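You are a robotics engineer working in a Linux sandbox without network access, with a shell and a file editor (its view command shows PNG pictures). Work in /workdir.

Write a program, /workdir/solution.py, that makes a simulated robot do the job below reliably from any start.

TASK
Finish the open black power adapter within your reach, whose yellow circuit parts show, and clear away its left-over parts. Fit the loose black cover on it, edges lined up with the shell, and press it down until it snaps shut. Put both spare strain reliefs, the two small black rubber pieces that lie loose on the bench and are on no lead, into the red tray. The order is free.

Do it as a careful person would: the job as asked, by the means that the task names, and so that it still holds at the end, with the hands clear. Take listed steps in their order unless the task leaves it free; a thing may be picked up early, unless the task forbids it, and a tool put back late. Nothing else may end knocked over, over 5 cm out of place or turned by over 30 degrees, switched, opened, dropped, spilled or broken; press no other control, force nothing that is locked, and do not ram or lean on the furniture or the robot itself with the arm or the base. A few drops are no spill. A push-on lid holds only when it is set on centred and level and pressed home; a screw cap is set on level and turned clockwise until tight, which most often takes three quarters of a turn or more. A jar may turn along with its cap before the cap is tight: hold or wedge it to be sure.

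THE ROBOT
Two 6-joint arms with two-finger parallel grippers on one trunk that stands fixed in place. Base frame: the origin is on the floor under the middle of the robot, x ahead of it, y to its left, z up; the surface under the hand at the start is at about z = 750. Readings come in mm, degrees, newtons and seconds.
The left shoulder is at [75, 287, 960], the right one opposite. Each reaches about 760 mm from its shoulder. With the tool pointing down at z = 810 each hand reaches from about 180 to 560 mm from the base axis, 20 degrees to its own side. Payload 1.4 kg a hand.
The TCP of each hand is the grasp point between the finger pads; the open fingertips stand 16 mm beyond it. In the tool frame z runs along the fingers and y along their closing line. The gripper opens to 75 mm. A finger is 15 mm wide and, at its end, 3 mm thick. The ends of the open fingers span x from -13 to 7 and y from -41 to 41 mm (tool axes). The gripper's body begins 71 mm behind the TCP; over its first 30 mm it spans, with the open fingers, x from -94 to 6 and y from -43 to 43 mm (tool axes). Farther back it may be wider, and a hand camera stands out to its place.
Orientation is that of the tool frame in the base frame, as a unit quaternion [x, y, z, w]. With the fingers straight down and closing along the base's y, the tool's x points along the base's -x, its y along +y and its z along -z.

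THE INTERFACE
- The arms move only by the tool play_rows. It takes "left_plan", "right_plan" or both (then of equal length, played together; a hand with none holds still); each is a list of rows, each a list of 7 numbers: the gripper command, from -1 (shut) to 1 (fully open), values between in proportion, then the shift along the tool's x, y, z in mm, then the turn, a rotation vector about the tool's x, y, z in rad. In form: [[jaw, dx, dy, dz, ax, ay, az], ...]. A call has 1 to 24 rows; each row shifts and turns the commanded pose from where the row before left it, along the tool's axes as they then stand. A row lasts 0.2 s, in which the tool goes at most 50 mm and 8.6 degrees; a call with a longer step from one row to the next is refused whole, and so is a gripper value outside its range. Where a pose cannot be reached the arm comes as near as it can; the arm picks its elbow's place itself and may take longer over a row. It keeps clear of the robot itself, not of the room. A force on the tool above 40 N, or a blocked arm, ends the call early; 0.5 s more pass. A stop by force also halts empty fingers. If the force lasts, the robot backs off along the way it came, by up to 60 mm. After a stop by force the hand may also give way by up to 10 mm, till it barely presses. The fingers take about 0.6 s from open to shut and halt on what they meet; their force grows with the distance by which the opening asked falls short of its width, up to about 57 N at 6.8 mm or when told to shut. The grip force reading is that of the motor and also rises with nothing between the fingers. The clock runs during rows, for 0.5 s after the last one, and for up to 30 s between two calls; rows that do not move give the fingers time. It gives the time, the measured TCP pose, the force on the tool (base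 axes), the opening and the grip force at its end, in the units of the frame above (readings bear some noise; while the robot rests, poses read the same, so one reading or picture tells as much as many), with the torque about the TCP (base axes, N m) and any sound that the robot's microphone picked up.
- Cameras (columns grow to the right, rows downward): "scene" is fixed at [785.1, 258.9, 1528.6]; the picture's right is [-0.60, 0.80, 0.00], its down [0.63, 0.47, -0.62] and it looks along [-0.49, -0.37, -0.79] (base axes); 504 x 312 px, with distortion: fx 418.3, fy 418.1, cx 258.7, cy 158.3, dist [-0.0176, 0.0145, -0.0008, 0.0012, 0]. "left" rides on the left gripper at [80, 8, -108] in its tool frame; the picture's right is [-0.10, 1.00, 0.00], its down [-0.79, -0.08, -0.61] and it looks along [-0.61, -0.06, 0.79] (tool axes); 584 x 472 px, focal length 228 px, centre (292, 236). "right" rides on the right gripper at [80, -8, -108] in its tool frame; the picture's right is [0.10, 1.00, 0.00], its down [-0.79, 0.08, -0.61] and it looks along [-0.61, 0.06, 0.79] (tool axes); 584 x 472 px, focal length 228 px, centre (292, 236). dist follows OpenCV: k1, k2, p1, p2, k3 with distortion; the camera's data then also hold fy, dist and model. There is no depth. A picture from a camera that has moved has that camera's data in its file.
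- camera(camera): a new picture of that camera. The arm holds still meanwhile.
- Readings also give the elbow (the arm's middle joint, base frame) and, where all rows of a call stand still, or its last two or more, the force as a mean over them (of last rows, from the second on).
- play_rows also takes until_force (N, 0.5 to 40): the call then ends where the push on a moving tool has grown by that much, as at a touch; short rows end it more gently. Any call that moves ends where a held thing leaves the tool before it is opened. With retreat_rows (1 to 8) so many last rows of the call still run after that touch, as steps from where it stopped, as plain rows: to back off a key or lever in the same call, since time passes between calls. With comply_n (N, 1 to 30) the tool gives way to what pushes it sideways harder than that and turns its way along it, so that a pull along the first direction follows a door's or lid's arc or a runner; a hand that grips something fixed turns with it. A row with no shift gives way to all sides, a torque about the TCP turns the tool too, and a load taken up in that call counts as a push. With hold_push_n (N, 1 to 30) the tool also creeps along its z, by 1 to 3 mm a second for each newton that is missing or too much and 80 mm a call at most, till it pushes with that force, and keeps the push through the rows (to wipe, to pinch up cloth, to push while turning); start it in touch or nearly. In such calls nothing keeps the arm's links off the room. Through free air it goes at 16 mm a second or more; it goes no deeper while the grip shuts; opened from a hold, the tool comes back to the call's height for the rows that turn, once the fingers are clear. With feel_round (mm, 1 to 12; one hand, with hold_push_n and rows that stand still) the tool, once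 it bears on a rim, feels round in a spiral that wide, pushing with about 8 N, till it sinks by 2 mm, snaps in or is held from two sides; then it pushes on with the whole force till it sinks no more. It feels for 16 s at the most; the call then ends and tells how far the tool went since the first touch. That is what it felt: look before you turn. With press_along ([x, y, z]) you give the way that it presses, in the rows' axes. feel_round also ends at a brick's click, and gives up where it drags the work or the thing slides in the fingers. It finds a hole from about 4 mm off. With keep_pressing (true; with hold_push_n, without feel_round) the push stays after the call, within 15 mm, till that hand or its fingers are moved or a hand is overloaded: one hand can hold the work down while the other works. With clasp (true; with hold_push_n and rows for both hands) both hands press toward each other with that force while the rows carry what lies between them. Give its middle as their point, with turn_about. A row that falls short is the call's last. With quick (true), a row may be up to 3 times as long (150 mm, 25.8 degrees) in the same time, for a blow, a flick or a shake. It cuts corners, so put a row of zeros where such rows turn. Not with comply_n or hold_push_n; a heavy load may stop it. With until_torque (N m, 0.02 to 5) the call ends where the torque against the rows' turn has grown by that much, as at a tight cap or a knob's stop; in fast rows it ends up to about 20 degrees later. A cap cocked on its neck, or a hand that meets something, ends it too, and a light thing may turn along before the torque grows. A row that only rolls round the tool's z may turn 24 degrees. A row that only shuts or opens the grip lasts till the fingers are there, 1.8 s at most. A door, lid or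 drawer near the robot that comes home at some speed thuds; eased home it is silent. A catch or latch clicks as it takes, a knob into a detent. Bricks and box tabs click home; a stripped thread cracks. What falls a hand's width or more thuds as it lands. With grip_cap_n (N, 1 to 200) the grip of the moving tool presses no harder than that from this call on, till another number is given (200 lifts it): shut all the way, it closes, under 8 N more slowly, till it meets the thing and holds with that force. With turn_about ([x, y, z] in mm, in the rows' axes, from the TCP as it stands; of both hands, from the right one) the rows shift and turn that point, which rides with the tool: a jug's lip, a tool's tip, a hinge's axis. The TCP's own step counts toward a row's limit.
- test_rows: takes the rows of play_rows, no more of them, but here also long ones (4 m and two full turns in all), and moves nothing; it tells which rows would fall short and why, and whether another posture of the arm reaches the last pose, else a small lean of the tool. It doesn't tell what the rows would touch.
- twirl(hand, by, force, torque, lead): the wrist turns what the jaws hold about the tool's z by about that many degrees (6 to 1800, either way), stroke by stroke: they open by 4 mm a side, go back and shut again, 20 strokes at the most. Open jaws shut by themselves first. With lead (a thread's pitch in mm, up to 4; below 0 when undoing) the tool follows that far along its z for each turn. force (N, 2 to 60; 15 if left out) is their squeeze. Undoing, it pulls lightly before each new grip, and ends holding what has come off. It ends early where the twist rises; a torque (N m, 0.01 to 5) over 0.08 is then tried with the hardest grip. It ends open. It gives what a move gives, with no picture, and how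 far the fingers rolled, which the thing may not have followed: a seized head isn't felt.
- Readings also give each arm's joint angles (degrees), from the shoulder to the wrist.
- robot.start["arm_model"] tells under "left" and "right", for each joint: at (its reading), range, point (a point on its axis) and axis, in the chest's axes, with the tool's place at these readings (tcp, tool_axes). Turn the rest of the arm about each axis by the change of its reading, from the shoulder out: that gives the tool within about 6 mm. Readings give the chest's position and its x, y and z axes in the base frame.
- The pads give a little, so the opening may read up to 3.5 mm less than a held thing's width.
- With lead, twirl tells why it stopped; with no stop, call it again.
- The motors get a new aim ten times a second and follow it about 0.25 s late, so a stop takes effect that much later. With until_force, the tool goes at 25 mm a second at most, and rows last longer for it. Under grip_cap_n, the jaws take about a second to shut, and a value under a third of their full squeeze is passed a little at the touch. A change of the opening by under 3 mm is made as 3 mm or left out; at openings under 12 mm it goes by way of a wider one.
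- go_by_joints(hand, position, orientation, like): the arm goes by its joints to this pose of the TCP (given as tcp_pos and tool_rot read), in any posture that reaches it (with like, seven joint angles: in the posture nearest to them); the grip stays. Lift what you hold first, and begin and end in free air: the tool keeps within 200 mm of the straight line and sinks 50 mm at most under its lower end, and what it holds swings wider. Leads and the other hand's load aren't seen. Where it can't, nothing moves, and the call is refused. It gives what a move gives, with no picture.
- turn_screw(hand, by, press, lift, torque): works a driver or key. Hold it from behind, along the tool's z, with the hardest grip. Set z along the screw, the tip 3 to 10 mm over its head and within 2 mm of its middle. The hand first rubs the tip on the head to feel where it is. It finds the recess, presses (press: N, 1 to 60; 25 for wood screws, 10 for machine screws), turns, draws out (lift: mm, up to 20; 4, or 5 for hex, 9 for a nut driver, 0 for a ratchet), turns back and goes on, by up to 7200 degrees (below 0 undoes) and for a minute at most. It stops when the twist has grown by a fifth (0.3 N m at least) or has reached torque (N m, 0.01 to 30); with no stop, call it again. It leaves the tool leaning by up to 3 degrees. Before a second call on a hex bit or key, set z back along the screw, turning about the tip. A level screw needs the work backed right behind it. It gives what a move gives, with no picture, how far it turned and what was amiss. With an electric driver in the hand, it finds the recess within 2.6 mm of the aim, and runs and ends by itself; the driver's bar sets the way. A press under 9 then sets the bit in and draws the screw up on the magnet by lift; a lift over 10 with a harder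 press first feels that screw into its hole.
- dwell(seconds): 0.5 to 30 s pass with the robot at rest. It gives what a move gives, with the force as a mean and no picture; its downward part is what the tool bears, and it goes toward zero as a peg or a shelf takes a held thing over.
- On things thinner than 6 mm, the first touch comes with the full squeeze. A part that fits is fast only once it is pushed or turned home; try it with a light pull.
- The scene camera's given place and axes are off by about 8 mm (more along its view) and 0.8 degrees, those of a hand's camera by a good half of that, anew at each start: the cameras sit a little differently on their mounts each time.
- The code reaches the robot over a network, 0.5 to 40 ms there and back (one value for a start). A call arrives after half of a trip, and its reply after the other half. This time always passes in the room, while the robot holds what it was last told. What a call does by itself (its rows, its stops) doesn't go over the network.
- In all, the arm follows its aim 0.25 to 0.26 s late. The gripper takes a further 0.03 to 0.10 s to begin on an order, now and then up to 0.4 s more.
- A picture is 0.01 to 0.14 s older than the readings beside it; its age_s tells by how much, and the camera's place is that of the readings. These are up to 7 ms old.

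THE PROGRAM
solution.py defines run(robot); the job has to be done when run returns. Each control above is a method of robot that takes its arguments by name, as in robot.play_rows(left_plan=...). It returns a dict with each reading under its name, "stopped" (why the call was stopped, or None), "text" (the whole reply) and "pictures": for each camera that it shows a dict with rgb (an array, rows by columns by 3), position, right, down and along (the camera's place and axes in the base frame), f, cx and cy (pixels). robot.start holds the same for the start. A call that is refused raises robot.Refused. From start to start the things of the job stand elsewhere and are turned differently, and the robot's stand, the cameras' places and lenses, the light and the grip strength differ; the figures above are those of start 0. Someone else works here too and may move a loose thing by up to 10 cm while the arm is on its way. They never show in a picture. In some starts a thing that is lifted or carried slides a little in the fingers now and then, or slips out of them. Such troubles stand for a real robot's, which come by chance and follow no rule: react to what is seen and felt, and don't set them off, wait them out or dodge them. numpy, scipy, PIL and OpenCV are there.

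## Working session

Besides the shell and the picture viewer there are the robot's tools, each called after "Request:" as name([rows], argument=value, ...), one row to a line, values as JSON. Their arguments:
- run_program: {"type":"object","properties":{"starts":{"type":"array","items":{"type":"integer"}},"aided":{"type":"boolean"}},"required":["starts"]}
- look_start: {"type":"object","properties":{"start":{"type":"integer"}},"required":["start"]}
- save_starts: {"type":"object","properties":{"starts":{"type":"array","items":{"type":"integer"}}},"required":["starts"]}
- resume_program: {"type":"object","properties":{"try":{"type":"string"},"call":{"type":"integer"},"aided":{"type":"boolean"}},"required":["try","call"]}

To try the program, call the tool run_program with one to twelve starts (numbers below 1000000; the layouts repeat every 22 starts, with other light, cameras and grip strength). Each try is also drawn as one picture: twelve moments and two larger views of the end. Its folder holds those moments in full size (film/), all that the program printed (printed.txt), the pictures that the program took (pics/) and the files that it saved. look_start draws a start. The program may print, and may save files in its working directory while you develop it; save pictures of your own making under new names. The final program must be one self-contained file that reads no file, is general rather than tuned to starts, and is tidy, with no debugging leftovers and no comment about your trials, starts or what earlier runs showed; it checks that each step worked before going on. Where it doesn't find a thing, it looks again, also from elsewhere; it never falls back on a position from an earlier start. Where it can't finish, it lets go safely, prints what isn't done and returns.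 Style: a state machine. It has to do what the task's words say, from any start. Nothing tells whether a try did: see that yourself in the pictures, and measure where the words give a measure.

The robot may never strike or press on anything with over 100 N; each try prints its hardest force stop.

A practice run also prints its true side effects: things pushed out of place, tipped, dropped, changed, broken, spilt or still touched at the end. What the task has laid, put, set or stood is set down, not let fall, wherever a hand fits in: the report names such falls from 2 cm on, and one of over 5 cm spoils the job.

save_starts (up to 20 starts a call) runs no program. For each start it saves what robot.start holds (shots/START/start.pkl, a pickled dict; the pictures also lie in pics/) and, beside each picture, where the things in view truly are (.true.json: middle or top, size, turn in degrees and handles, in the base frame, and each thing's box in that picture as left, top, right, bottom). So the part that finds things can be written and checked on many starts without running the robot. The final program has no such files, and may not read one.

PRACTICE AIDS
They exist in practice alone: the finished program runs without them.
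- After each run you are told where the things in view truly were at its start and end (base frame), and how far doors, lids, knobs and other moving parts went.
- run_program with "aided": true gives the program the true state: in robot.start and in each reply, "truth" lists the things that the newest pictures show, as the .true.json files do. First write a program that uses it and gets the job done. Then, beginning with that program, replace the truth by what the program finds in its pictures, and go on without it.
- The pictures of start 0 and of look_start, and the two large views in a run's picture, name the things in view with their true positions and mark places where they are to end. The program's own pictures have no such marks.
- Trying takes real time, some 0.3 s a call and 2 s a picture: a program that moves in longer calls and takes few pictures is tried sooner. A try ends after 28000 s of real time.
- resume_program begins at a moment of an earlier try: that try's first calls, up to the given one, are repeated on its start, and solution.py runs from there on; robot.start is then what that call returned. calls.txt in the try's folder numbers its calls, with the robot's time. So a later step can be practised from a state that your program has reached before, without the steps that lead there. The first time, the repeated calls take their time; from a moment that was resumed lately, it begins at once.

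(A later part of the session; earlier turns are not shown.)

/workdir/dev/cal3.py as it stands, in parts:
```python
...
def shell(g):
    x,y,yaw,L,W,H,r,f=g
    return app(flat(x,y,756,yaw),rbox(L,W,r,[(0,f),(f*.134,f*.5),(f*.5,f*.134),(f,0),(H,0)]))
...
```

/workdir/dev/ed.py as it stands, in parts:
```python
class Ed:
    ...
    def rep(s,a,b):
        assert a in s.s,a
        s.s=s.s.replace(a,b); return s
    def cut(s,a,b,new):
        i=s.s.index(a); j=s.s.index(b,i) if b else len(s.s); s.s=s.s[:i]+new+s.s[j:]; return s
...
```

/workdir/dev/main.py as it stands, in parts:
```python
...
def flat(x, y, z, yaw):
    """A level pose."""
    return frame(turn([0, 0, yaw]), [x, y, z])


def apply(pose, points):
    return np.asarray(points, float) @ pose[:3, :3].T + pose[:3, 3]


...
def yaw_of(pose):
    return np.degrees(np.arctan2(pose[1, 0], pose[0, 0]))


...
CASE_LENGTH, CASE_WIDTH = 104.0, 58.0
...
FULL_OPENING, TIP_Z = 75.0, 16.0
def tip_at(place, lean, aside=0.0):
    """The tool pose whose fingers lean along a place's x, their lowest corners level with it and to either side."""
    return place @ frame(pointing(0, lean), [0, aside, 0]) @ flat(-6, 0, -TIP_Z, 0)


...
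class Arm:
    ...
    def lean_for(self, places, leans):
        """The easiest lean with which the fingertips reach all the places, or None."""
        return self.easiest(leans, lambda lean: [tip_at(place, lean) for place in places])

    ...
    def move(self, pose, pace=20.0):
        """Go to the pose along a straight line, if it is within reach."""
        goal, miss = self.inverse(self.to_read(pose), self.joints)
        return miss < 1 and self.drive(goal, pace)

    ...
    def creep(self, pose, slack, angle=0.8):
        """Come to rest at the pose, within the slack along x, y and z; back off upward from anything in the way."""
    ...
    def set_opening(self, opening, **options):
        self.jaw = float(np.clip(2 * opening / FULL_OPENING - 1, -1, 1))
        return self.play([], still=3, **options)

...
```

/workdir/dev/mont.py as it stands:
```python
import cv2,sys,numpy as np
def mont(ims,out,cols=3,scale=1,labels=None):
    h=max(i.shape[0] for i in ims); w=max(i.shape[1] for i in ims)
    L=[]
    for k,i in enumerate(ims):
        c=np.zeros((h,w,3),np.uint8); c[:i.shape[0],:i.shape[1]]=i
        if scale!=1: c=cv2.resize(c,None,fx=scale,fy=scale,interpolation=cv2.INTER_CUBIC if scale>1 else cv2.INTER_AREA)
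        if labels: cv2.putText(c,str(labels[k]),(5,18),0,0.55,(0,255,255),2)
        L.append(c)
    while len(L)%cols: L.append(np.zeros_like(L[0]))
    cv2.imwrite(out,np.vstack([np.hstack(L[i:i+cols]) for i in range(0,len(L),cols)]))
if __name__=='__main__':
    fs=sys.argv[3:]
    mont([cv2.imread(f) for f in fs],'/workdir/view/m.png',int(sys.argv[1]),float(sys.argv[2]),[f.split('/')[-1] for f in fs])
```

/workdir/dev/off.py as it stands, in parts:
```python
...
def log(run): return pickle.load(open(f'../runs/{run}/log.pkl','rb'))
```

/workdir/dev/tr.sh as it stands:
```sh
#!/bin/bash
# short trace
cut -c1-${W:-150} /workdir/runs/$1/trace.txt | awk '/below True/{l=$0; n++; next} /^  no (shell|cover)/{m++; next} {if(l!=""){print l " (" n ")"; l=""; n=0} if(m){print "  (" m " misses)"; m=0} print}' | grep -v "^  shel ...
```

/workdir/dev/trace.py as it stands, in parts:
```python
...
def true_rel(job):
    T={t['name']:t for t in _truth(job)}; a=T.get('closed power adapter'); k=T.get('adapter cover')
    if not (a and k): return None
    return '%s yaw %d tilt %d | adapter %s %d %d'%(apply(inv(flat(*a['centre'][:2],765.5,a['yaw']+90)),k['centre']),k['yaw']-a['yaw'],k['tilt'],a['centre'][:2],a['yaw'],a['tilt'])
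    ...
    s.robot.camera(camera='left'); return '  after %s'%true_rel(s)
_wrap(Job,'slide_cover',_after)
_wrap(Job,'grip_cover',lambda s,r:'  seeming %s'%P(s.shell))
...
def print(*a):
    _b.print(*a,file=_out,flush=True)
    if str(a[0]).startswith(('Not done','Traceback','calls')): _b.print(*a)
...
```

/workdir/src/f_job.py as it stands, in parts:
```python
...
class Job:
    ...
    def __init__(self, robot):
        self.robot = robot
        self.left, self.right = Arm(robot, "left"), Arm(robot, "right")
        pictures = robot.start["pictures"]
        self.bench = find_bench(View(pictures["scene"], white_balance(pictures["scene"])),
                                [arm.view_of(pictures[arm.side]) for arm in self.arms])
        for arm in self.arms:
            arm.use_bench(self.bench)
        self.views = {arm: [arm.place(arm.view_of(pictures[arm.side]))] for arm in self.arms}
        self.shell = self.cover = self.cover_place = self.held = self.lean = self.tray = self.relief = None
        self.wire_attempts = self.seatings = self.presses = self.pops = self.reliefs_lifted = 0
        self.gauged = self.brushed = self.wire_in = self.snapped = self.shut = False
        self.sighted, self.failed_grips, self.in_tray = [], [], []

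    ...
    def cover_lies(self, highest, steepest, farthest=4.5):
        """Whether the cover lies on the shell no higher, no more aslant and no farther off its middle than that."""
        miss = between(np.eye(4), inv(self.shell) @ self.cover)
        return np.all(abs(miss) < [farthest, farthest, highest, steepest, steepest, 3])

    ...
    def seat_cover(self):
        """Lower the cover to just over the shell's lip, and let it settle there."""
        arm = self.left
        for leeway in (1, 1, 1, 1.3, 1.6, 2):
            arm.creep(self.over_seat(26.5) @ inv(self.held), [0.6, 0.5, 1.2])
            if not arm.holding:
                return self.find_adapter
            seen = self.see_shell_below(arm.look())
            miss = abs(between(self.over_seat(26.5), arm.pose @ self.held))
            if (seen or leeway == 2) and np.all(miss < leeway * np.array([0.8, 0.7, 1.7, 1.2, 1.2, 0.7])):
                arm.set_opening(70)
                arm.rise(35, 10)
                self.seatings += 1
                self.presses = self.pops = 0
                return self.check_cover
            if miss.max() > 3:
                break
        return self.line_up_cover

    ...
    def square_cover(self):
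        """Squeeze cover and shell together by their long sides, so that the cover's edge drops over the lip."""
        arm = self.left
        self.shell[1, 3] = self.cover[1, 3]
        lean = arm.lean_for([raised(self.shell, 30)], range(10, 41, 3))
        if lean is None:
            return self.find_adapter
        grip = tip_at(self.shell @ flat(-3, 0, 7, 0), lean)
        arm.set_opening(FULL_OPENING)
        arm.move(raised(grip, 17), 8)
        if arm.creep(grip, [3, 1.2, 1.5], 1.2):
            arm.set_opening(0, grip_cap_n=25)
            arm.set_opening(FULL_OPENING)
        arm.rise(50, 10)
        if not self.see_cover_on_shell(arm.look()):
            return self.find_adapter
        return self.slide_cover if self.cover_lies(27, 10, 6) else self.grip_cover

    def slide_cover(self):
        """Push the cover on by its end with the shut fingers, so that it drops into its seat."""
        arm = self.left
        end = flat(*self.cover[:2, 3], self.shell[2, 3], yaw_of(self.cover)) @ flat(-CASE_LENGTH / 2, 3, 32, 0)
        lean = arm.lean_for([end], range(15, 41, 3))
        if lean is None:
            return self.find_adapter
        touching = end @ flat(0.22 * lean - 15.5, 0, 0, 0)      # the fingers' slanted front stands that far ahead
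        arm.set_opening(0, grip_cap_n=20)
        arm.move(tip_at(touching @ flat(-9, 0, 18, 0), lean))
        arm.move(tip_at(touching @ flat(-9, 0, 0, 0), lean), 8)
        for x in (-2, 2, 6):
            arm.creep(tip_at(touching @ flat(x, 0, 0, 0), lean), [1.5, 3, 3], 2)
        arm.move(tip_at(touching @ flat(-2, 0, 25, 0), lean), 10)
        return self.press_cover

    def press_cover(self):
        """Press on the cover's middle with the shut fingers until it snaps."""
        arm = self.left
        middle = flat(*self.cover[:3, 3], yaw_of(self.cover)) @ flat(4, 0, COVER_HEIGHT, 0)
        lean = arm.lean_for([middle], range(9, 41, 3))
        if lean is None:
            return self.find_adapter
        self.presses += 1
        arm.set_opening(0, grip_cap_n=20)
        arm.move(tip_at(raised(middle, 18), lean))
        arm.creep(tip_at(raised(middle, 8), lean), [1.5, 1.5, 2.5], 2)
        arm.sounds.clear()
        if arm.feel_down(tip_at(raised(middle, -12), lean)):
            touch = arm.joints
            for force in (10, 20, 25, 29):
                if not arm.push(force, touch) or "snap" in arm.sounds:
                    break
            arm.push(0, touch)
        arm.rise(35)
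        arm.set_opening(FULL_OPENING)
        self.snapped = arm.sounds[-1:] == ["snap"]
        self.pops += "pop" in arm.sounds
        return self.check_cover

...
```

```bash
cd /workdir; dev/tr.sh 072_start45 70 | tail -42; cat dev/res.py dev/xp.py dev/xh.py dev/xq.py dev/q.sh dev/logtail.py; cat dev/t64.py
```

```text
  #232 on shell [ 0.   0.  18.1 -0.5 -0.5 -0. ] truth [-0.   0.  19.5] yaw 0 tilt 1 | adapter [530.0, -25.0] -133 0
== square_cover #232
  grip 57.8
  #251 on shell [ 0.   0.  18.  -0.5 -0.4 -0. ] truth [-0.7  0.7 19.5] yaw 0 tilt 1 | adapter [530.0, -25.0] -133 0
== slide_cover #251
  after [-0.   0.  20.5] yaw 0 tilt 2 | adapter [536.0, -31.0] -134 0
== press_cover #283
  feel True tip z 795.4
   #305 play_rows: heard: snap
== check_cover #308
  #309 on shell [ 0.   0.  16.5 -0.2 -0.5 -0. ] truth [-0.   0.  18.5] yaw 0 tilt 0 | adapter [536.0, -31.0] -134 0
== check_tray #312
  tray (153.4 -52.3 750.0 y86.0) has []
== find_relief #316
  relief True (-102.7 -119.7 754.0 y-138.9)
== grip_relief #323
  plan lean 15 open 26 skew -180
  refit (-102.7 -119.9 754.0 y-143.2) c46 s0.86
  refit (-102.7 -119.7 754.0 y-141.8) c46 s0.88
  feel True tip z 750.4
  grip 9.2
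== place_relief #355
  tray (152.9 -62.0 750.0 y86.2) has []
  tray (152.0 -63.1 750.0 y86.7) has []
  feel False tip z 754.5
== check_tray #372
  tray (155.5 -59.7 750.0 y84.3) has [[-28, 0]]
== find_relief #376
  relief True (-21.3 -147.7 760.0 y-29.9)
== grip_relief #379
  plan lean 0 open 26 skew 0
  refit (-22.3 -147.1 760.0 y-21.6) c45 s1.00
  refit (-22.2 -146.4 760.0 y-23.6) c42 s0.96
  feel True tip z 757.8
  grip 8.6
== place_relief #408
  tray (154.9 -60.6 750.0 y85.5) has [[-29, 0]]
  tray (153.2 -61.5 750.0 y86.3) has [[-28, -2]]
  feel False tip z 755.5
== check_tray #426
  tray (156.4 -59.5 750.0 y84.7) has [[-28, 0], [-43, 21]]
calls 433 pictures 37
import glob as _glob
def resumed(robot,run,call=None):
    if call is None:
        clocks={int(l.split()[0]):float(l.split()[1]) for l in open(f'/workdir/runs/{run}/calls.txt') if l[0].isdigit()}
        calls=[int(f.split('state')[-1][:-4]) for f in _glob.glob(f'/workdir/runs/{run}/state*.pkl')]
        call=min(calls,key=lambda c:abs(clocks.get(c,0)-robot.start['clock']))
    name,J,A=_pickle.load(open(f'/workdir/runs/{run}/state{call}.pkl','rb')); print('resumed at',call,name)
    job=Job.__new__(Job); vars(job).update(J); job.robot=robot; arms=[]
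    for d in A:
        a=Arm.__new__(Arm); vars(a).update(d); a.robot=robot; arms.append(a)
    job.left,job.right=arms; job.views={a:[] for a in arms}
    return job,getattr(job,name)
def press_test(job,forces=(10,20,25,29),dx=1):
    arm=job.left; robot=job.robot; arm.sounds.clear()
    mid=job.cover@flat(dx,0,19,0); mid=flat(*mid[:3,3],yaw_of(job.cover)); lean=arm.lean_for([mid],range(9,41,3))
    arm.set_opening(0,grip_cap_n=20); arm.move(tip_at(raised(mid,18),lean)); arm.creep(tip_at(raised(mid,8),lean),[1.5,1.5,2.5],2)
    arm.feel_down(tip_at(raised(mid,-12),lean)); touch=arm.joints; arm.look(); print('  touch lean',lean,apply(inv(job.shell)@arm.pose,[6,0,16]),true_rel(job))
    for f in forces:
        r=arm.push(f,touch); robot.camera(camera='left')
        print('  push',f,r,'F',arm.force,arm.sounds,true_rel(job))
        if not r: break
    arm.push(0,touch); arm.rise(35); arm.set_opening(75); job.see_cover_on_shell(arm.look())
def shove(arm,force,joints):
    pose,slopes=arm.forward(joints)
    torques=force@slopes[:3]/np.radians(1)/1000
    return arm.play(arm.path_to(joints+torques/arm.STIFFNESS,3.0,straight=False),still=2)
def square(job):
    arm=job.left; job.shell[1,3]=job.cover[1,3]
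    lean=arm.lean_for([raised(job.shell,30)],range(10,41,3)); grip=tip_at(job.shell@flat(-3,0,7,0),lean)
    arm.set_opening(75); arm.move(raised(grip,17),8)
    if arm.creep(grip,[3,1.2,1.5],1.2): arm.set_opening(0,grip_cap_n=25); arm.set_opening(75)
    arm.rise(50,10); job.see_cover_on_shell(arm.look())
def drag_test(job,x=None,sq=True,share=0.8,bias=0,f=7):
    arm=job.left; robot=job.robot; job.shell[2,3]+=bias
    if x is not None: seat_test(job,x,False)
    else: job.see_cover_on_shell(arm.look())
    if sq: square(job)
    arm.sounds.clear()
    mid=job.cover@flat(-3,0,19,0); mid=flat(*mid[:3,3],yaw_of(job.cover)); lean=arm.lean_for([mid],range(9,41,3))
    arm.set_opening(0,grip_cap_n=20); arm.move(tip_at(raised(mid,18),lean)); arm.creep(tip_at(raised(mid,8),lean),[1.5,1.5,2.5],2)
    def tell(tag): robot.camera(camera='left'); print('  %s tip %s F %s %s %s'%(tag,apply(inv(job.shell)@arm.pose,[6,0,16]),arm.force,arm.sounds,true_rel(job)))
    arm.feel_down(tip_at(raised(mid,-12),lean)); touch=arm.joints; tell('touch %d'%lean)
    for s in (0.3,0.55,0.8,1.0):
        if s<=share: shove(arm,f*(s*mid[:3,0]-[0,0,1]),touch); tell('shove %.1f'%s)
    arm.relax(); arm.feel_down(raised(arm.pose,-12)); touch=arm.joints; tell('touch')
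    for f in (10,20,25):
        r=arm.push(f,touch); tell('push %d'%f)
        if not r or arm.sounds: break
    arm.push(0,touch); arm.rise(35); arm.set_opening(75); job.see_cover_on_shell(arm.look())
def seat_test(job,x,press=True):
    job.SEAT_X=x; arm=job.left; state=job.line_up_cover
    while state!=job.check_cover: state=state()
    job.see_cover_on_shell(arm.look())
    if press: press_test(job,(10,20,25))
def _run0(robot):
    Q=open('/workdir/dev/queue.txt').read().split('\n'); open('/workdir/dev/queue.txt','w').write('\n'.join(Q[1:]))
    run,code=Q[0].split(' ',1); print('EXP',Q[0]); job,state=resumed(robot,run); exec(code,globals(),dict(job=job,arm=job.left,state=state,robot=robot))
#!/bin/bash
for r in "$@"; do cat /workdir/runs/${r}_start*/trace.txt | grep -v "^\[\|^==\|^resumed\|^calls\|feel True" | awk '/below/{l=$0; next} {if(l!=""){print l; l=""} print}' | sed 's/| adapter/|/; s/True //' | cut -c1-150; done


# ---- development only
import pickle as _pickle, traceback as _tb
np.set_printoptions(precision=1, suppress=True, linewidth=200)
class _Logged:
    def __init__(self, robot):
        self._robot, self.start, self.Refused, self.log = robot, robot.start, robot.Refused, [("start", {}, robot.start)]
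    def __getattr__(self, name):
        def call(**kw):
            reply = getattr(self._robot, name)(**kw)
            self.log.append((name, kw, reply))
            extra = [l for l in reply["text"].split("\n") if not l.startswith(("left_", "right_", "chest", "clock", "left joints", "right joints", "taken", "went by", "stops so far"))]
            if extra: print("   #%d %s:" % (len(self.log) - 1, name), " | ".join(extra)[:300])
            return reply
        return call
_run = run
def run(robot):
    logged = _Logged(robot)
    try:
        _run(logged)
    except Exception:
        print(_tb.format_exc())
    finally:
        _pickle.dump(logged.log, open("log.pkl", "wb"))
from off import *
run=sys.argv[1]; c0=int(sys.argv[2]); c1=int(sys.argv[3]); L=log(run); J,A=load_state(run,c0); arm=A[0]; sh=J['shell']
W={v.call:v for v in load_views(run)}
for i in range(c0+1,c1+1):
    n,k,r=L[i]
    if n=='camera':
        if i in W: arm.error=between(arm.read_pose,W[i].tool)
        print(i,'cam',[(t['name'][:7],t['centre']) for t in r['truth'] if 'adapter' in t['name']]); continue
    arm.note(r)
    if i>=int(sys.argv[4]): print(i,'tip',apply(inv(sh)@arm.pose,[6,0,16]),'lean %.1f bend %d'%(tilt_of(arm.pose),arm.joints[2]),'F',arm.force,'w',arm.opening,r.get('heard',''),r['stopped'] or '')
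```

```bash
cd /workdir/dev; python3 t64.py 072_start45 185 231 220; python3 t64.py 072_start45 283 308 298;  python3 t64.py 072_start50 168 199 189; grep -n "#195" ../runs/072_start50/trace.txt | cut -c1-400
```

```text
220 tip [ 6.  -0.3 39.3] lean 33.4 bend 69 F [1.6 1.2 1.5] w 0.0  
221 tip [ 6.3 -1.5 38.7] lean 33.4 bend 69 F [-0.7 -0.   3.4] w 0.0  
222 tip [ 6.   0.  38.5] lean 33.4 bend 69 F [1.8 0.8 4.3] w 0.0  
223 tip [ 6.8 -0.2 38.2] lean 33.6 bend 69 F [-0.1  0.1  5.4] w 0.0  
224 tip [ 6.6  0.4 39.2] lean 33.6 bend 69 F [-6.8 -1.6  0.2] w 0.0  
225 tip [ 5.9 -0.5 36.4] lean 33.3 bend 69 F [-1.4 -0.6  7.8] w 0.0  
226 tip [ 4.9 -1.1 33.1] lean 33.1 bend 70 F [-2.3 -0.8 18.1] w 0.0  
227 tip [ 3.  -2.2 31.1] lean 32.5 bend 69 F [-2.7  0.1 22. ] w 0.0  
228 tip [ 0.6 -3.4 26.9] lean 31.7 bend 69 F [-2.1 -1.9 24.9] w 0.0 snap 
229 tip [ 6.9  0.2 37.9] lean 33.4 bend 69 F [5.7 0.9 0.6] w 0.0  
230 tip [ 6.7 -0.  71.6] lean 33.0 bend 65 F [-0.3 -0.4 -2.6] w 0.0 pop 
231 tip [ 7.3 -0.  74. ] lean 33.2 bend 64 F [ 1.5 -0.1 -2.2] w 75.1  
298 tip [ 2.4  0.6 39. ] lean 32.7 bend 65 F [-6.  -2.1  1.8] w 0.0  
299 tip [ 2.6 -0.2 38.9] lean 32.7 bend 65 F [-5.8 -1.4  2.1] w 0.0  
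300 tip [ 2.6 -0.  38.5] lean 32.7 bend 65 F [-8.4 -2.3  1.8] w 0.0  
301 tip [ 3.7 -0.4 37.7] lean 32.8 bend 65 F [-2.8  0.4  5.7] w 0.0  
302 tip [ 5.3  0.2 40.8] lean 33.1 bend 64 F [-9.5 -1.7  0.2] w 0.0  
303 tip [ 2.8 -1.7 36.1] lean 32.5 bend 65 F [1.8 1.4 8.4] w 0.0  
304 tip [ 1.9 -2.2 32.3] lean 32.0 bend 65 F [-4.  -0.4 16.5] w 0.0  
305 tip [-0.6 -2.7 29.2] lean 31.9 bend 66 F [-1.4 -0.  21.4] w 0.0 snap 
306 tip [ 3.4  0.1 37.6] lean 32.6 bend 65 F [5.7 1.8 0.4] w 0.0  
307 tip [ 3.9 -0.2 73.4] lean 32.4 bend 60 F [ 2.4 -0.4 -2.4] w 0.0  
308 tip [ 4.4  0.  76.3] lean 32.7 bend 60 F [ 6.2  1.1 -0.3] w 74.8  
189 tip [ 3.9 -0.4 38.4] lean 12.1 bend 66 F [-8.2 -3.   4.1] w 0.0  
190 tip [ 4.  -0.3 38.2] lean 12.2 bend 66 F [2.4 0.6 6. ] w 0.0  
191 tip [ 4.3 -0.1 39.5] lean 12.4 bend 67 F [-0.8 -0.3  0.5] w 0.0  
192 tip [ 3.9 -0.7 37.2] lean 12.3 bend 67 F [0.1 0.2 9.3] w 0.0  
193 tip [ 3.7 -1.9 34.9] lean 12.2 bend 67 F [-0.9  0.2 17.2] w 0.0  
194 tip [ 3.5 -2.7 33.9] lean 11.9 bend 67 F [-1.8 -1.  21.7] w 0.0  
195 tip [ 4.1 -0.7 37.7] lean 12.4 bend 67 F [-4.7 -1.1  2.7] w 0.0  stopped in row 4 (left hand): the force on the tool passed its limit at 40 N (the readings are from after the stop); the commanded pose is now the measured one
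196 tip [ 4.7 -0.  38.7] lean 12.5 bend 67 F [3.9 0.5 1. ] w 0.0  
197 tip [ 4.5  0.5 38.6] lean 12.5 bend 67 F [-1.  -0.1 -0.7] w 0.0  
198 tip [ 3.1 -0.1 71.2] lean 12.0 bend 62 F [-0.9  0.2 -2.6] w 0.0  
199 tip [ 4.4  0.4 74.9] lean 12.6 bend 62 F [6.2 2.8 0. ] w 75.0  
38:   #195 play_rows: stopped in row 4 (left hand): the force on the tool passed its limit at 40 N (the readings are from after the stop); the commanded pose is now the measured one
```

```bash
cd /workdir/dev; cat > e1.py <<'EOF'
from ed import Ed
with Ed('src/f_job.py') as e:
    e.rep("self.gauged = self.brushed = self.wire_in = self.snapped = self.shut = False","self.gauged = self.brushed = self.wire_in = self.slid = self.snapped = self.shut = False")
    e.rep("""        return self.slide_cover if self.cover_lies(27, 10, 6) else self.grip_cover
""","""        if not self.cover_lies(27, 10, 10):
            return self.grip_cover
        return self.press_cover if self.slid else self.slide_cover
""")
    e.cut("    def slide_cover(self):","    def press_cover(self):",'''    def slide_cover(self):
        """Push the cover on by its end with both fingers, so that it drops into its seat."""
        arm = self.left
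        end = flat(*self.cover[:2, 3], self.shell[2, 3], yaw_of(self.cover)) @ flat(-CASE_LENGTH / 2, 0, 32, 0)
        lean = arm.lean_for([end], range(24, 41, 3))
        if lean is None:
            return self.find_adapter
        touching = end @ flat(0.22 * lean - 15.5, 0, 0, 0)      # the fingers' slanted front stands that far ahead
        arm.set_opening(30)
        arm.move(tip_at(touching @ flat(-9, 0, 18, 0), lean))
        arm.move(tip_at(touching @ flat(-9, 0, 0, 0), lean), 8)
        for x in (-2, 2, 5):
            arm.creep(tip_at(touching @ flat(x, 0, 0, 0), lean), [1.5, 3, 3], 1.5)
        arm.move(tip_at(touching @ flat(-3, 0, 0, 0), lean), 8)
        arm.move(tip_at(touching @ flat(-3, 0, 25, 0), lean), 10)
        arm.set_opening(FULL_OPENING)
        arm.move(tip_at(end @ flat(45, 0, 30, 0), lean))
        self.slid = True
        return self.check_cover

''')
    e.rep("""        self.presses += 1
""","""        self.presses, self.slid = self.presses + 1, False
""")
    e.rep("""                self.presses = self.pops = 0
""","""                self.presses, self.pops, self.slid = 0, 0, False
""")
EOF
python3 e1.py; cat ed.py
cat >> xh.py <<'EOF'
def until(job,state,*ends):
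    job.slid=False
    while state is not None and state.__name__ not in ends: state=state()
    print('  END',state and state.__name__,true_rel(job))
EOF
sed -i "s/^_wrap(Job,'slide_cover',_after)$//" trace.py
cat trace.py res.py xp.py xh.py xq.py > tail.py; ./build.sh tail.py
cat > queue.txt <<'EOF'
072_start55 until(job,state,'grip_cover','find_adapter')
072_start50 until(job,state,'grip_cover','find_adapter')
072_start50 until(job,state,'grip_cover','find_adapter')
072_start45 until(job,state,'grip_cover','find_adapter')
072_start49 until(job,state,'grip_cover','find_adapter')
EOF
```

```text
class Ed:
    def __init__(s,p): s.p='/workdir/'+p; s.s=open(s.p).read()
    def rep(s,a,b):
        assert a in s.s,a
        s.s=s.s.replace(a,b); return s
    def cut(s,a,b,new):
        i=s.s.index(a); j=s.s.index(b,i) if b else len(s.s); s.s=s.s[:i]+new+s.s[j:]; return s
    def __enter__(s): return s
    def __exit__(s,t,*a):
        if t is None: open(s.p,'w').write(s.s)
1807 solution.py
```

Request:
resume_program(try="072_start55", call=168, aided=true)

```text
start 55: the program ran to its end; ended at 229 s after 89 calls; force stops 0; side effects: none; picture: runs/073_start55/film.png
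truly, at the start (base frame, mm): closed power adapter middle [489.0, 84.0, 772.0], turned -133.0 degrees; spare strain relief middle [290.0, 85.0, 754.0], turned -105.0 degrees; red reject tray middle [573.0, -78.0, 775.0], turned -135.0 degrees; spare strain relief middle [517.0, 6.0, 760.0], turned -67.0 degrees; white rag middle [220.0, -60.0, 762.0], its own corners [[306.0, -40.0, 760.0], [252.0, -66.0, 753.0], [191.0, -156.0, 758.0], [138.0, 30.0, 742.0]], 49% lying open; output lead middle [420.0, 169.0, 756.0]; strain relief middle [435.0, 112.0, 773.0], turned -133.0 degrees; coiled lead middle [471.0, 250.0, 755.0], turned 47.0 degrees; white rag middle [366.0, -293.0, 764.0], its own corners [[446.0, -257.0, 755.0], [386.0, -282.0, 751.0], [265.0, -352.0, 753.0], [365.0, -171.0, 751.0]], 40% lying open; plug lead middle [496.0, 296.0, 752.0]; adapter cover middle [559.0, 148.0, 765.0], turned -135.0 degrees; barrel plug middle [547.0, 330.0, 755.0], turned -135.0 degrees
truly, at the end (base frame, mm): closed power adapter middle [489.0, 84.0, 772.0], turned -133.0 degrees; spare strain relief middle [290.0, 85.0, 754.0], turned -105.0 degrees; red reject tray middle [573.0, -78.0, 775.0], turned -135.0 degrees; spare strain relief middle [517.0, 6.0, 760.0], turned -67.0 degrees; adapter cover middle [489.0, 84.0, 784.0], turned -133.0 degrees; strain relief middle [436.0, 112.0, 773.0], turned -133.0 degrees; output lead middle [420.0, 169.0, 756.0]; coiled lead middle [471.0, 250.0, 755.0], turned 47.0 degrees; plug lead middle [496.0, 296.0, 752.0]; white rag middle [366.0, -293.0, 764.0], its own corners [[446.0, -257.0, 755.0], [386.0, -282.0, 751.0], [265.0, -352.0, 753.0], [365.0, -171.0, 751.0]], 40% lying open; barrel plug middle [547.0, 330.0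, 755.0], turned -135.0 degrees; white rag middle [220.0, -60.0, 762.0], its own corners [[306.0, -40.0, 760.0], [252.0, -66.0, 753.0], [191.0, -156.0, 758.0], [138.0, 30.0, 742.0]], 49% lying open; aluminium profile middle [707.0, -170.0, 770.0], turned -133.0 degrees
calls 90 pictures 3
```

Request:
resume_program(try="072_start50", call=141, aided=true)

```text
start 50: the program ran to its end; ended at 205 s after 89 calls; force stops 0; side effects: none; picture: runs/074_start50/film.png
truly, at the start (base frame, mm): closed power adapter middle [489.0, 84.0, 772.0], turned -133.0 degrees; spare strain relief middle [359.0, 197.0, 754.0], turned 35.0 degrees; red reject tray middle [586.0, -67.0, 775.0], turned -144.0 degrees; spare strain relief middle [452.0, -46.0, 760.0], turned -60.0 degrees; white rag middle [220.0, -60.0, 762.0], its own corners [[306.0, -40.0, 760.0], [252.0, -66.0, 753.0], [191.0, -156.0, 758.0], [138.0, 30.0, 742.0]], 49% lying open; output lead middle [419.0, 170.0, 756.0]; strain relief middle [435.0, 112.0, 773.0], turned -133.0 degrees; white rag middle [366.0, -293.0, 764.0], its own corners [[446.0, -257.0, 755.0], [387.0, -282.0, 751.0], [265.0, -352.0, 753.0], [365.0, -171.0, 751.0]], 40% lying open; coiled lead middle [471.0, 250.0, 755.0], turned 47.0 degrees; plug lead middle [496.0, 296.0, 752.0]; adapter cover middle [559.0, 149.0, 765.0], turned -135.0 degrees; barrel plug middle [547.0, 330.0, 755.0], turned -135.0 degrees
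truly, at the end (base frame, mm): closed power adapter middle [491.0, 82.0, 772.0], turned -134.0 degrees; spare strain relief middle [359.0, 197.0, 754.0], turned 35.0 degrees; red reject tray middle [586.0, -67.0, 775.0], turned -144.0 degrees; spare strain relief middle [452.0, -46.0, 760.0], turned -60.0 degrees; adapter cover middle [491.0, 82.0, 784.0], turned -133.0 degrees; strain relief middle [438.0, 110.0, 773.0], turned -134.0 degrees; output lead middle [421.0, 169.0, 756.0]; coiled lead middle [471.0, 250.0, 755.0], turned 47.0 degrees; plug lead middle [496.0, 296.0, 752.0]; white rag middle [366.0, -293.0, 764.0], its own corners [[446.0, -257.0, 755.0], [387.0, -282.0, 751.0], [265.0, -352.0, 753.0], [365.0, -171.0, 751.0]], 40% lying open; barrel plug middle [547.0, 330.0, 755.0], turned -135.0 degrees; white rag middle [220.0, -60.0, 762.0], its own corners [[306.0, -40.0, 760.0], [252.0, -66.0, 753.0], [191.0, -156.0, 758.0], [138.0, 30.0, 742.0]], 49% lying open; aluminium profile middle [707.0, -170.0, 770.0], turned -133.0 degrees; blue parts bin middle [502.0, -502.0, 1285.0], turned -135.0 degrees
calls 90 pictures 3
```

Request:
resume_program(try="072_start50", call=397, aided=true)

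```text
start 50: the program ran to its end; ended at 524 s after 192 calls; force stops 1, the hardest at 40 N; side effects: none; picture: runs/075_start50/film.png
truly, at the start (base frame, mm): closed power adapter middle [489.0, 84.0, 772.0], turned -133.0 degrees; spare strain relief middle [359.0, 197.0, 754.0], turned 35.0 degrees; red reject tray middle [586.0, -67.0, 775.0], turned -144.0 degrees; spare strain relief middle [452.0, -46.0, 760.0], turned -60.0 degrees; white rag middle [220.0, -60.0, 762.0], its own corners [[306.0, -40.0, 760.0], [252.0, -66.0, 753.0], [191.0, -156.0, 758.0], [138.0, 30.0, 742.0]], 49% lying open; output lead middle [419.0, 170.0, 756.0]; strain relief middle [435.0, 112.0, 773.0], turned -133.0 degrees; white rag middle [366.0, -293.0, 764.0], its own corners [[446.0, -257.0, 755.0], [387.0, -282.0, 751.0], [265.0, -352.0, 753.0], [365.0, -171.0, 751.0]], 40% lying open; coiled lead middle [471.0, 250.0, 755.0], turned 47.0 degrees; plug lead middle [496.0, 296.0, 752.0]; adapter cover middle [559.0, 149.0, 765.0], turned -135.0 degrees; barrel plug middle [547.0, 330.0, 755.0], turned -135.0 degrees
truly, at the end (base frame, mm): closed power adapter middle [497.0, 77.0, 772.0], turned -133.0 degrees; spare strain relief middle [359.0, 197.0, 754.0], turned 35.0 degrees; red reject tray middle [586.0, -67.0, 775.0], turned -144.0 degrees; spare strain relief middle [452.0, -46.0, 760.0], turned -60.0 degrees; adapter cover middle [497.0, 78.0, 785.0], turned -133.0 degrees; strain relief middle [443.0, 105.0, 773.0], turned -134.0 degrees; output lead middle [426.0, 166.0, 756.0]; coiled lead middle [471.0, 250.0, 755.0], turned 47.0 degrees; plug lead middle [496.0, 296.0, 752.0]; white rag middle [366.0, -293.0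, 764.0], its own corners [[446.0, -257.0, 755.0], [387.0, -282.0, 751.0], [265.0, -352.0, 753.0], [365.0, -171.0, 751.0]], 40% lying open; barrel plug middle [547.0, 330.0, 755.0], turned -135.0 degrees; white rag middle [220.0, -60.0, 762.0], its own corners [[306.0, -40.0, 760.0], [252.0, -66.0, 753.0], [191.0, -156.0, 758.0], [138.0, 30.0, 742.0]], 49% lying open; aluminium profile middle [707.0, -170.0, 770.0], turned -133.0 degrees; blue parts bin middle [502.0, -502.0, 1285.0], turned -135.0 degrees
calls 193 pictures 7
```

Request:
resume_program(try="072_start45", call=155, aided=true)

```text
start 45: the program ran to its end; ended at 230 s after 95 calls; force stops 0; side effects: none; picture: runs/076_start45/film.png
truly, at the start (base frame, mm): closed power adapter middle [524.0, -22.0, 772.0], turned -133.0 degrees; spare strain relief middle [417.0, -7.0, 754.0], turned -98.0 degrees; red reject tray middle [634.0, -153.0, 775.0], turned 42.0 degrees; spare strain relief middle [453.0, -84.0, 760.0], turned 22.0 degrees; white rag middle [256.0, -166.0, 762.0], its own corners [[341.0, -146.0, 760.0], [287.0, -172.0, 753.0], [226.0, -262.0, 758.0], [174.0, -76.0, 742.0]], 49% lying open; output lead middle [455.0, 64.0, 756.0]; strain relief middle [471.0, 6.0, 773.0], turned -133.0 degrees; coiled lead middle [506.0, 144.0, 755.0], turned 47.0 degrees; white rag middle [401.0, -399.0, 764.0], its own corners [[482.0, -363.0, 755.0], [422.0, -388.0, 751.0], [301.0, -458.0, 753.0], [400.0, -277.0, 751.0]], 40% lying open; plug lead middle [531.0, 190.0, 752.0]; adapter cover middle [594.0, 43.0, 765.0], turned -135.0 degrees; barrel plug middle [583.0, 224.0, 755.0], turned -135.0 degrees
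truly, at the end (base frame, mm): closed power adapter middle [526.0, -23.0, 772.0], turned -132.0 degrees; spare strain relief middle [417.0, -7.0, 754.0], turned -98.0 degrees; red reject tray middle [634.0, -153.0, 775.0], turned 42.0 degrees; spare strain relief middle [453.0, -84.0, 760.0], turned 22.0 degrees; adapter cover middle [526.0, -23.0, 784.0], turned -132.0 degrees; strain relief middle [472.0, 4.0, 773.0], turned -132.0 degrees; output lead middle [456.0, 63.0, 756.0]; coiled lead middle [506.0, 144.0, 755.0], turned 47.0 degrees; plug lead middle [531.0, 190.0, 752.0]; white rag middle [256.0, -166.0, 762.0], its own corners [[341.0, -146.0, 760.0], [287.0, -172.0, 753.0], [226.0, -262.0, 758.0], [174.0, -76.0, 742.0]], 49% lying open; barrel plug middle [583.0, 224.0, 755.0], turned -135.0 degrees; white rag middle [401.0, -399.0, 764.0], its own corners [[482.0, -363.0, 755.0], [422.0, -388.0, 751.0], [301.0, -458.0, 753.0], [400.0, -277.0, 751.0]], 40% lying open; aluminium profile middle [743.0, -276.0, 770.0], turned -133.0 degrees
truly, parts that move: desk fan vanes turns from 0 (shut) to 180 (open) degrees: -0 at the start, -0 to -0 on the way, -0 at the end; desk fan speed dial turns from 0 (shut) to 120 (open) degrees: 0 at the start, 0 to 0 on the way, 0 at the end
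calls 96 pictures 3
```

Request:
resume_program(try="072_start49", call=135, aided=true)

```text
start 49: the program ran to its end; ended at 212 s after 96 calls; force stops 0; side effects: none; picture: runs/077_start49/film.png
truly, at the start (base frame, mm): closed power adapter middle [489.0, 14.0, 772.0], turned -133.0 degrees; spare strain relief middle [335.0, 89.0, 754.0], turned 6.0 degrees; red reject tray middle [539.0, -195.0, 775.0], turned -143.0 degrees; spare strain relief middle [477.0, -96.0, 760.0], turned -51.0 degrees; white rag middle [220.0, -131.0, 762.0], its own corners [[306.0, -111.0, 760.0], [252.0, -137.0, 753.0], [191.0, -226.0, 758.0], [138.0, -41.0, 742.0]], 49% lying open; output lead middle [420.0, 99.0, 756.0]; strain relief middle [435.0, 41.0, 773.0], turned -133.0 degrees; coiled lead middle [471.0, 180.0, 755.0], turned 47.0 degrees; plug lead middle [496.0, 226.0, 752.0]; white rag middle [366.0, -364.0, 764.0], its own corners [[446.0, -328.0, 755.0], [387.0, -353.0, 751.0], [265.0, -423.0, 753.0], [365.0, -242.0, 751.0]], 40% lying open; adapter cover middle [559.0, 78.0, 765.0], turned -135.0 degrees; barrel plug middle [547.0, 260.0, 755.0], turned -135.0 degrees
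truly, at the end (base frame, mm): closed power adapter middle [492.0, 11.0, 772.0], turned -134.0 degrees; spare strain relief middle [335.0, 89.0, 754.0], turned 6.0 degrees; red reject tray middle [539.0, -195.0, 775.0], turned -143.0 degrees; spare strain relief middle [477.0, -96.0, 760.0], turned -51.0 degrees; adapter cover middle [492.0, 11.0, 784.0], turned -134.0 degrees; strain relief middle [439.0, 39.0, 773.0], turned -134.0 degrees; output lead middle [422.0, 97.0, 756.0]; coiled lead middle [471.0, 180.0, 755.0], turned 47.0 degrees; plug lead middle [496.0, 226.0, 752.0]; white rag middle [366.0, -364.0, 764.0], its own corners [[446.0, -328.0, 755.0], [387.0, -353.0, 751.0], [265.0, -423.0, 753.0], [365.0, -242.0, 751.0]], 40% lying open; barrel plug middle [547.0, 260.0, 755.0], turned -135.0 degrees; white rag middle [220.0, -131.0, 762.0], its own corners [[306.0, -111.0, 760.0], [252.0, -137.0, 753.0], [191.0, -226.0, 758.0], [138.0, -41.0, 742.0]], 49% lying open; aluminium profile middle [707.0, -240.0, 770.0], turned -133.0 degrees
calls 97 pictures 3
```

```bash
cd /workdir/dev; ./q.sh 073 074 075 076 077
```

```text
EXP 072_start55 until(job,state,'grip_cover','find_adapter')
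  #25 on shell [ 0.  -0.  18.5 -0.1 -0.2 -0. ] truth [ 0.7  0.7 19.5] yaw 0 tilt 0 | [488.0, 84.0] -133 0
  grip 57.8
  #60 on shell [-0.   0.  18.3 -0.5 -1.9 -0. ] truth [-0.   0.  19.5] yaw 0 tilt 0 | [489.0, 84.0] -133 0
   #85 play_rows: heard: snap
  #89 on shell [ 0.  -0.  16.9 -0.5 -1.2 -0. ] truth [-0.   0.  18.5] yaw 0 tilt 0 | [489.0, 84.0] -133 0
  END None [-0.   0.  18.5] yaw 0 tilt 0 | [489.0, 84.0] -133 0
EXP 072_start50 until(job,state,'grip_cover','find_adapter')
  #33 on shell [ 0.   0.  19.1 -0.1 -0.5 -0. ] truth [ 0.7 -0.7 19.5] yaw 0 tilt 0 | [491.0, 83.0] -133 0
  grip 57.9
  #63 on shell [ 0.   0.  18.8 -0.4 -0.2 -0. ] truth [ 0.  -0.  19.5] yaw 1 tilt 0 | [491.0, 82.0] -134 0
   #85 play_rows: heard: snap
  #89 on shell [ 0.   0.  17.3  0.  -0.3  0. ] truth [ 0.  -0.  18.5] yaw 1 tilt 0 | [491.0, 82.0] -134 0
  END None [ 0.  -0.  18.5] yaw 1 tilt 0 | [491.0, 82.0] -134 0
EXP 072_start50 until(job,state,'grip_cover','find_adapter')
  #36 on shell [ 4.6 -1.3 21.6 -0.3 -3.5 -0.6] truth [ 1.3 -1.5 22.5] yaw -1 tilt 2 | [496.0, 81.0] -132 0
  grip 58.0
  #59 on shell [ 5.5  0.3 21.3 -3.2 -3.9 -0.2] truth [-0.1 -1.4 22.5] yaw 0 tilt 4 | [496.0, 80.0] -132 0
   #84 play_rows: heard: snap
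   #86 play_rows: heard: pop
  #88 on shell [ 0.  -0.  18.7 -0.6 -0.8 -0. ] truth [ 0.  -0.  19.5] yaw 0 tilt 1 | [496.0, 80.0] -134 0
  grip 57.8
  #113 on shell [-0.   0.  18.5 -0.7 -0.5 -0. ] truth [ 0.  -0.  19.5] yaw 0 tilt 1 | [496.0, 80.0] -134 0
  #144 on shell [ 0.   0.  18.7 -0.1 -0.6 -0. ] truth [-0.   0.  19.5] yaw 0 tilt 0 | [497.0, 77.0] -132 0
  grip 57.8
  #169 on shell [-0.   0.  18.4 -0.1 -1.2 -0. ] truth [ 0.   0.  19.5] yaw 0 tilt 0 | [497.0, 77.0] -133 0
   #188 play_rows: heard: snap
   #189 play_rows: heard: pop
  #192 on shell [ 0.  -0.  18.  -1.1 -1.3 -0. ] truth [-0.7  0.7 19.5] yaw 0 tilt 1 | [497.0, 77.0] -133 0
  END grip_cover [-0.7  0.7 19.5] yaw 0 tilt 1 | [497.0, 77.0] -133 0
EXP 072_start45 until(job,state,'grip_cover','find_adapter')
  creep failed [ 4.   1.8 -6.3  0.1 -0.1  0.1] F-3.3
  #27 on shell [ 0.   0.  18.  -0.3  0.1  0. ] truth [-0.   0.  19.5] yaw 1 tilt 1 | [525.0, -21.0] -133 0
  grip 57.8
  #52 on shell [ 0.   0.  18.2 -0.7 -0.3 -0. ] truth [-0.   0.  19.5] yaw 0 tilt 1 | [524.0, -22.0] -132 0
   #91 play_rows: heard: snap
  #95 on shell [ 0.   0.  16.9  0.2 -0.4  0. ] truth [-0.   0.  18.5] yaw 0 tilt 0 | [526.0, -23.0] -132 0
  END None [-0.   0.  18.5] yaw 0 tilt 0 | [526.0, -23.0] -132 0
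EXP 072_start49 until(job,state,'grip_cover','find_adapter')
  #41 on shell [ 4.  -1.2 21.2  0.2  0.4  0.2] truth [ 0.7  0.7 19.5] yaw 0 tilt 0 | [492.0, 11.0] -133 0
  grip 58.0
  #70 on shell [ 0.   0.  19.2  0.4  2.1 -0. ] truth [ 0.7 -0.7 19.5] yaw 0 tilt 0 | [492.0, 11.0] -134 0
   #92 play_rows: heard: snap
  #96 on shell [ 0.  -0.  18.1  0.3  2.4 -0. ] truth [-0.   0.  18.5] yaw 0 tilt 0 | [492.0, 11.0] -134 0
  END None [-0.   0.  18.5] yaw 0 tilt 0 | [492.0, 11.0] -134 0
```

```bash
cd /workdir; for r in 45 49 50 55; do echo $r; grep "^  shell (" runs/072_start$r/trace.txt | cut -c1-160; done; cat dev/t65.py
```

```text
45
  shell (-16.6 -55.0 756.0 y2.3) tip [-32.9 -35.4  39.4] wire 0.50 [[-33, -24, 19], [-40, -28, 22]]
  shell (-19.4 -52.8 756.0 y2.0) tip [-36.3 -35.7  38.9] wire 0.49 [[-33, -24, 19], [-40, -28, 22]]
  shell (-19.8 -53.8 756.0 y1.8) tip [-38.8 -31.   24.9] wire 0.46 [[-33, -24, 19], [-40, -28, 22]]
  shell (-19.9 -54.1 756.0 y1.9) tip [-39.1 -30.9  20.3] wire 0.51 [[-33, -24, 19], [-40, -28, 22]]
  shell (-20.0 -54.0 756.0 y2.0) tip [-39.2 -30.9  20.3] wire 0.56 [[-33, -24, 19], [-40, -28, 22]]
  shell (-19.7 -55.0 756.0 y1.8) tip [-40.3 -31.4  37.3] wire 0.03 [[-31, -14, 9], [-48, -16, 17]]
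49
  shell (-15.8 -11.1 756.0 y2.0) tip [-43.1 -35.6  43.7] wire 0.76 [[-33, -25, 19], [-39, -28, 22]]
  shell (-18.9 -8.5 756.0 y1.6) tip [-40.8 -35.1  44.1] wire 0.68 [[-33, -25, 19], [-39, -28, 22]]
  shell (-18.9 -10.0 756.0 y1.5) tip [-44.3 -29.3  22.9] wire 0.75 [[-33, -25, 19], [-39, -28, 22]]
  shell (-19.1 -10.8 756.0 y1.5) tip [-43.7 -29.2  20.6] wire 0.70 [[-33, -24, 19], [-39, -28, 22]]
  shell (-19.0 -11.7 756.0 y1.4) tip [-43.5 -29.5  20.4] wire 0.76 [[-33, -24, 19], [-39, -28, 22]]
  shell (-18.7 -10.4 756.0 y1.3) tip [-45.5 -31.8  40.6] wire 0.10 [[-31, -14, 9], [-48, -16, 17]]
50
  shell (-16.6 105.5 756.0 y2.0) tip [-36.5 -37.9  41.7] wire 1.31 [[-33, -24, 19], [-40, -28, 22]]
  shell (-17.7 106.2 756.0 y1.9) tip [-42.  -31.6  39.7] wire 1.26 [[-33, -24, 19], [-40, -28, 22]]
  shell (-17.8 105.8 756.0 y1.9) tip [-43.1 -30.5  23.7] wire 1.00 [[-33, -24, 19], [-40, -28, 22]]
  shell (-17.7 105.3 756.0 y2.0) tip [-44.1 -30.9  20.9] wire 1.21 [[-33, -24, 19], [-40, -28, 22]]
  shell (-17.7 105.4 756.0 y1.9) tip [-44.1 -31.   20.9] wire 1.07 [[-33, -24, 19], [-40, -28, 22]]
  shell (-17.7 104.8 756.0 y1.8) tip [-44.6 -30.9  40.2] wire 0.19 [[-32, -14, 9], [-48, -16, 17]]
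  shell (-12.6 106.6 755.0 y1.4) tip [-43.1 -31.1  41.6] wire 0.08 [[-31, -14, 9], [-47, -15, 17]]
55
  shell (-16.7 117.3 756.0 y1.9) tip [-37.3 -36.1  40.9] wire 0.72 [[-33, -24, 19], [-40, -28, 22]]
  shell (-17.6 119.6 756.0 y1.7) tip [-41.3 -33.7  41.5] wire 0.75 [[-33, -24, 19], [-40, -28, 22]]
  shell (-17.7 118.0 756.0 y1.9) tip [-43.4 -29.4  25. ] wire 0.82 [[-33, -24, 19], [-40, -28, 22]]
  shell (-17.8 117.5 756.0 y1.8) tip [-43.8 -30.4  19.9] wire 0.87 [[-33, -24, 19], [-40, -28, 22]]
  shell (-17.7 117.5 756.0 y1.8) tip [-43.9 -30.4  19.9] wire 0.93 [[-33, -24, 19], [-40, -28, 22]]
  shell (-17.6 117.2 756.0 y1.9) tip [-44.2 -30.2  41.3] wire 0.12 [[-32, -14, 9], [-48, -16, 17]]
from off import *
ims=[];lab=[]
for a in sys.argv[1:]:
    run,c=a.split(':'); v=[v for v in load_views(run) if v.call==int(c)][0]
    im,sl=zoom(v,apply(v.shell,box((-60,56),(-34,34),(0,42))),4,1.8,2); ims.append(im[sl]); lab.append(a)
mont(ims,'../view/m.png',2,1.0,lab)
```

```bash
cd /workdir/dev; cat > t70.py <<'EOF'
from off import *
for run in sys.argv[1:]:
    L=log(run); last=None
    for i,(n,k,r) in enumerate(L):
        T=r.get('truth') or []
        a=[u for u in T if u['name']=='closed power adapter']; w=[u for u in T if u['name']=='output wire']
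        if a and w:
            c=np.int32(apply(inv(flat(*a[0]['centre'][:2], 756, a[0]['yaw'] + 90)), w[0]['corners']).round())
            if last is None or abs(c-last).max()>1: print(run,i,c.tolist()); last=c
    del L
EOF
python3 t70.py 072_start45 072_start50 075_start50; python3 - <<'EOF'
from off import *
L=log('075_start50')
for i in list(range(78,88))+list(range(182,192)):
    n,k,r=L[i]
    if n!='camera': print(i,r['left_tcp_pos'],r['left_ft_force'],r.get('heard'))
print([t['name'] for t in L[88][2]['truth']])
EOF
python3 t65.py 075_start50:88 075_start50:192 074_start50:63 074_start50:89
```

```text
072_start45 7 [[-33, -24, 19], [-31, -14, 9], [-48, -16, 17], [-40, -28, 22]]
072_start45 47 [[-31, -14, 9], [-34, -7, 22], [-48, -16, 17], [-48, -16, 17]]
072_start50 9 [[-33, -24, 19], [-32, -14, 9], [-48, -16, 17], [-40, -28, 22]]
072_start50 46 [[-32, -14, 9], [-35, -8, 22], [-48, -16, 17], [-48, -16, 17]]
78 [503.6, 67.9, 816.4] [-0.5, -0.3, 4.3] None
79 [503.5, 67.7, 815.6] [-8.9, 5.0, 4.8] None
80 [502.6, 66.1, 815.5] [-6.3, 2.4, 4.7] None
81 [503.3, 67.2, 815.4] [0.5, -1.1, 7.4] None
82 [503.3, 66.7, 817.3] [3.8, -2.5, 0.9] None
83 [502.3, 65.4, 814.8] [-3.6, 1.8, 8.4] None
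84 [501.0, 65.5, 809.1] [0.1, 0.6, 17.0] snap
85 [502.9, 66.8, 813.5] [1.1, -0.5, 0.4] None
86 [500.7, 68.1, 845.8] [2.7, -0.6, -3.1] pop
87 [500.7, 68.1, 848.3] [-1.5, 0.6, -2.0] None
182 [504.9, 65.6, 813.6] [-6.3, 3.4, 1.8] None
183 [504.8, 65.3, 813.7] [0.8, -0.7, 4.0] None
184 [505.1, 66.1, 813.2] [-3.7, 1.0, 5.1] None
185 [505.6, 65.4, 814.6] [4.2, -1.8, 0.5] None
186 [504.8, 64.7, 811.9] [-3.5, 1.9, 8.8] None
187 [504.1, 63.8, 809.6] [-0.2, 0.4, 18.9] None
188 [503.0, 64.2, 807.5] [-0.1, 0.3, 23.3] snap
189 [506.0, 65.1, 814.6] [3.8, -2.1, 2.1] pop
190 [504.5, 65.6, 845.2] [-1.7, 1.0, -2.7] None
191 [504.5, 65.5, 845.8] [0.4, -0.2, -1.9] None
['closed power adapter', 'spare strain relief', 'red reject tray', 'spare strain relief', 'adapter cover', 'strain relief', 'output lead', 'coiled lead', 'plug lead', 'white rag', 'barrel plug', 'white rag', 'aluminium profile', 'blue parts bin']
```

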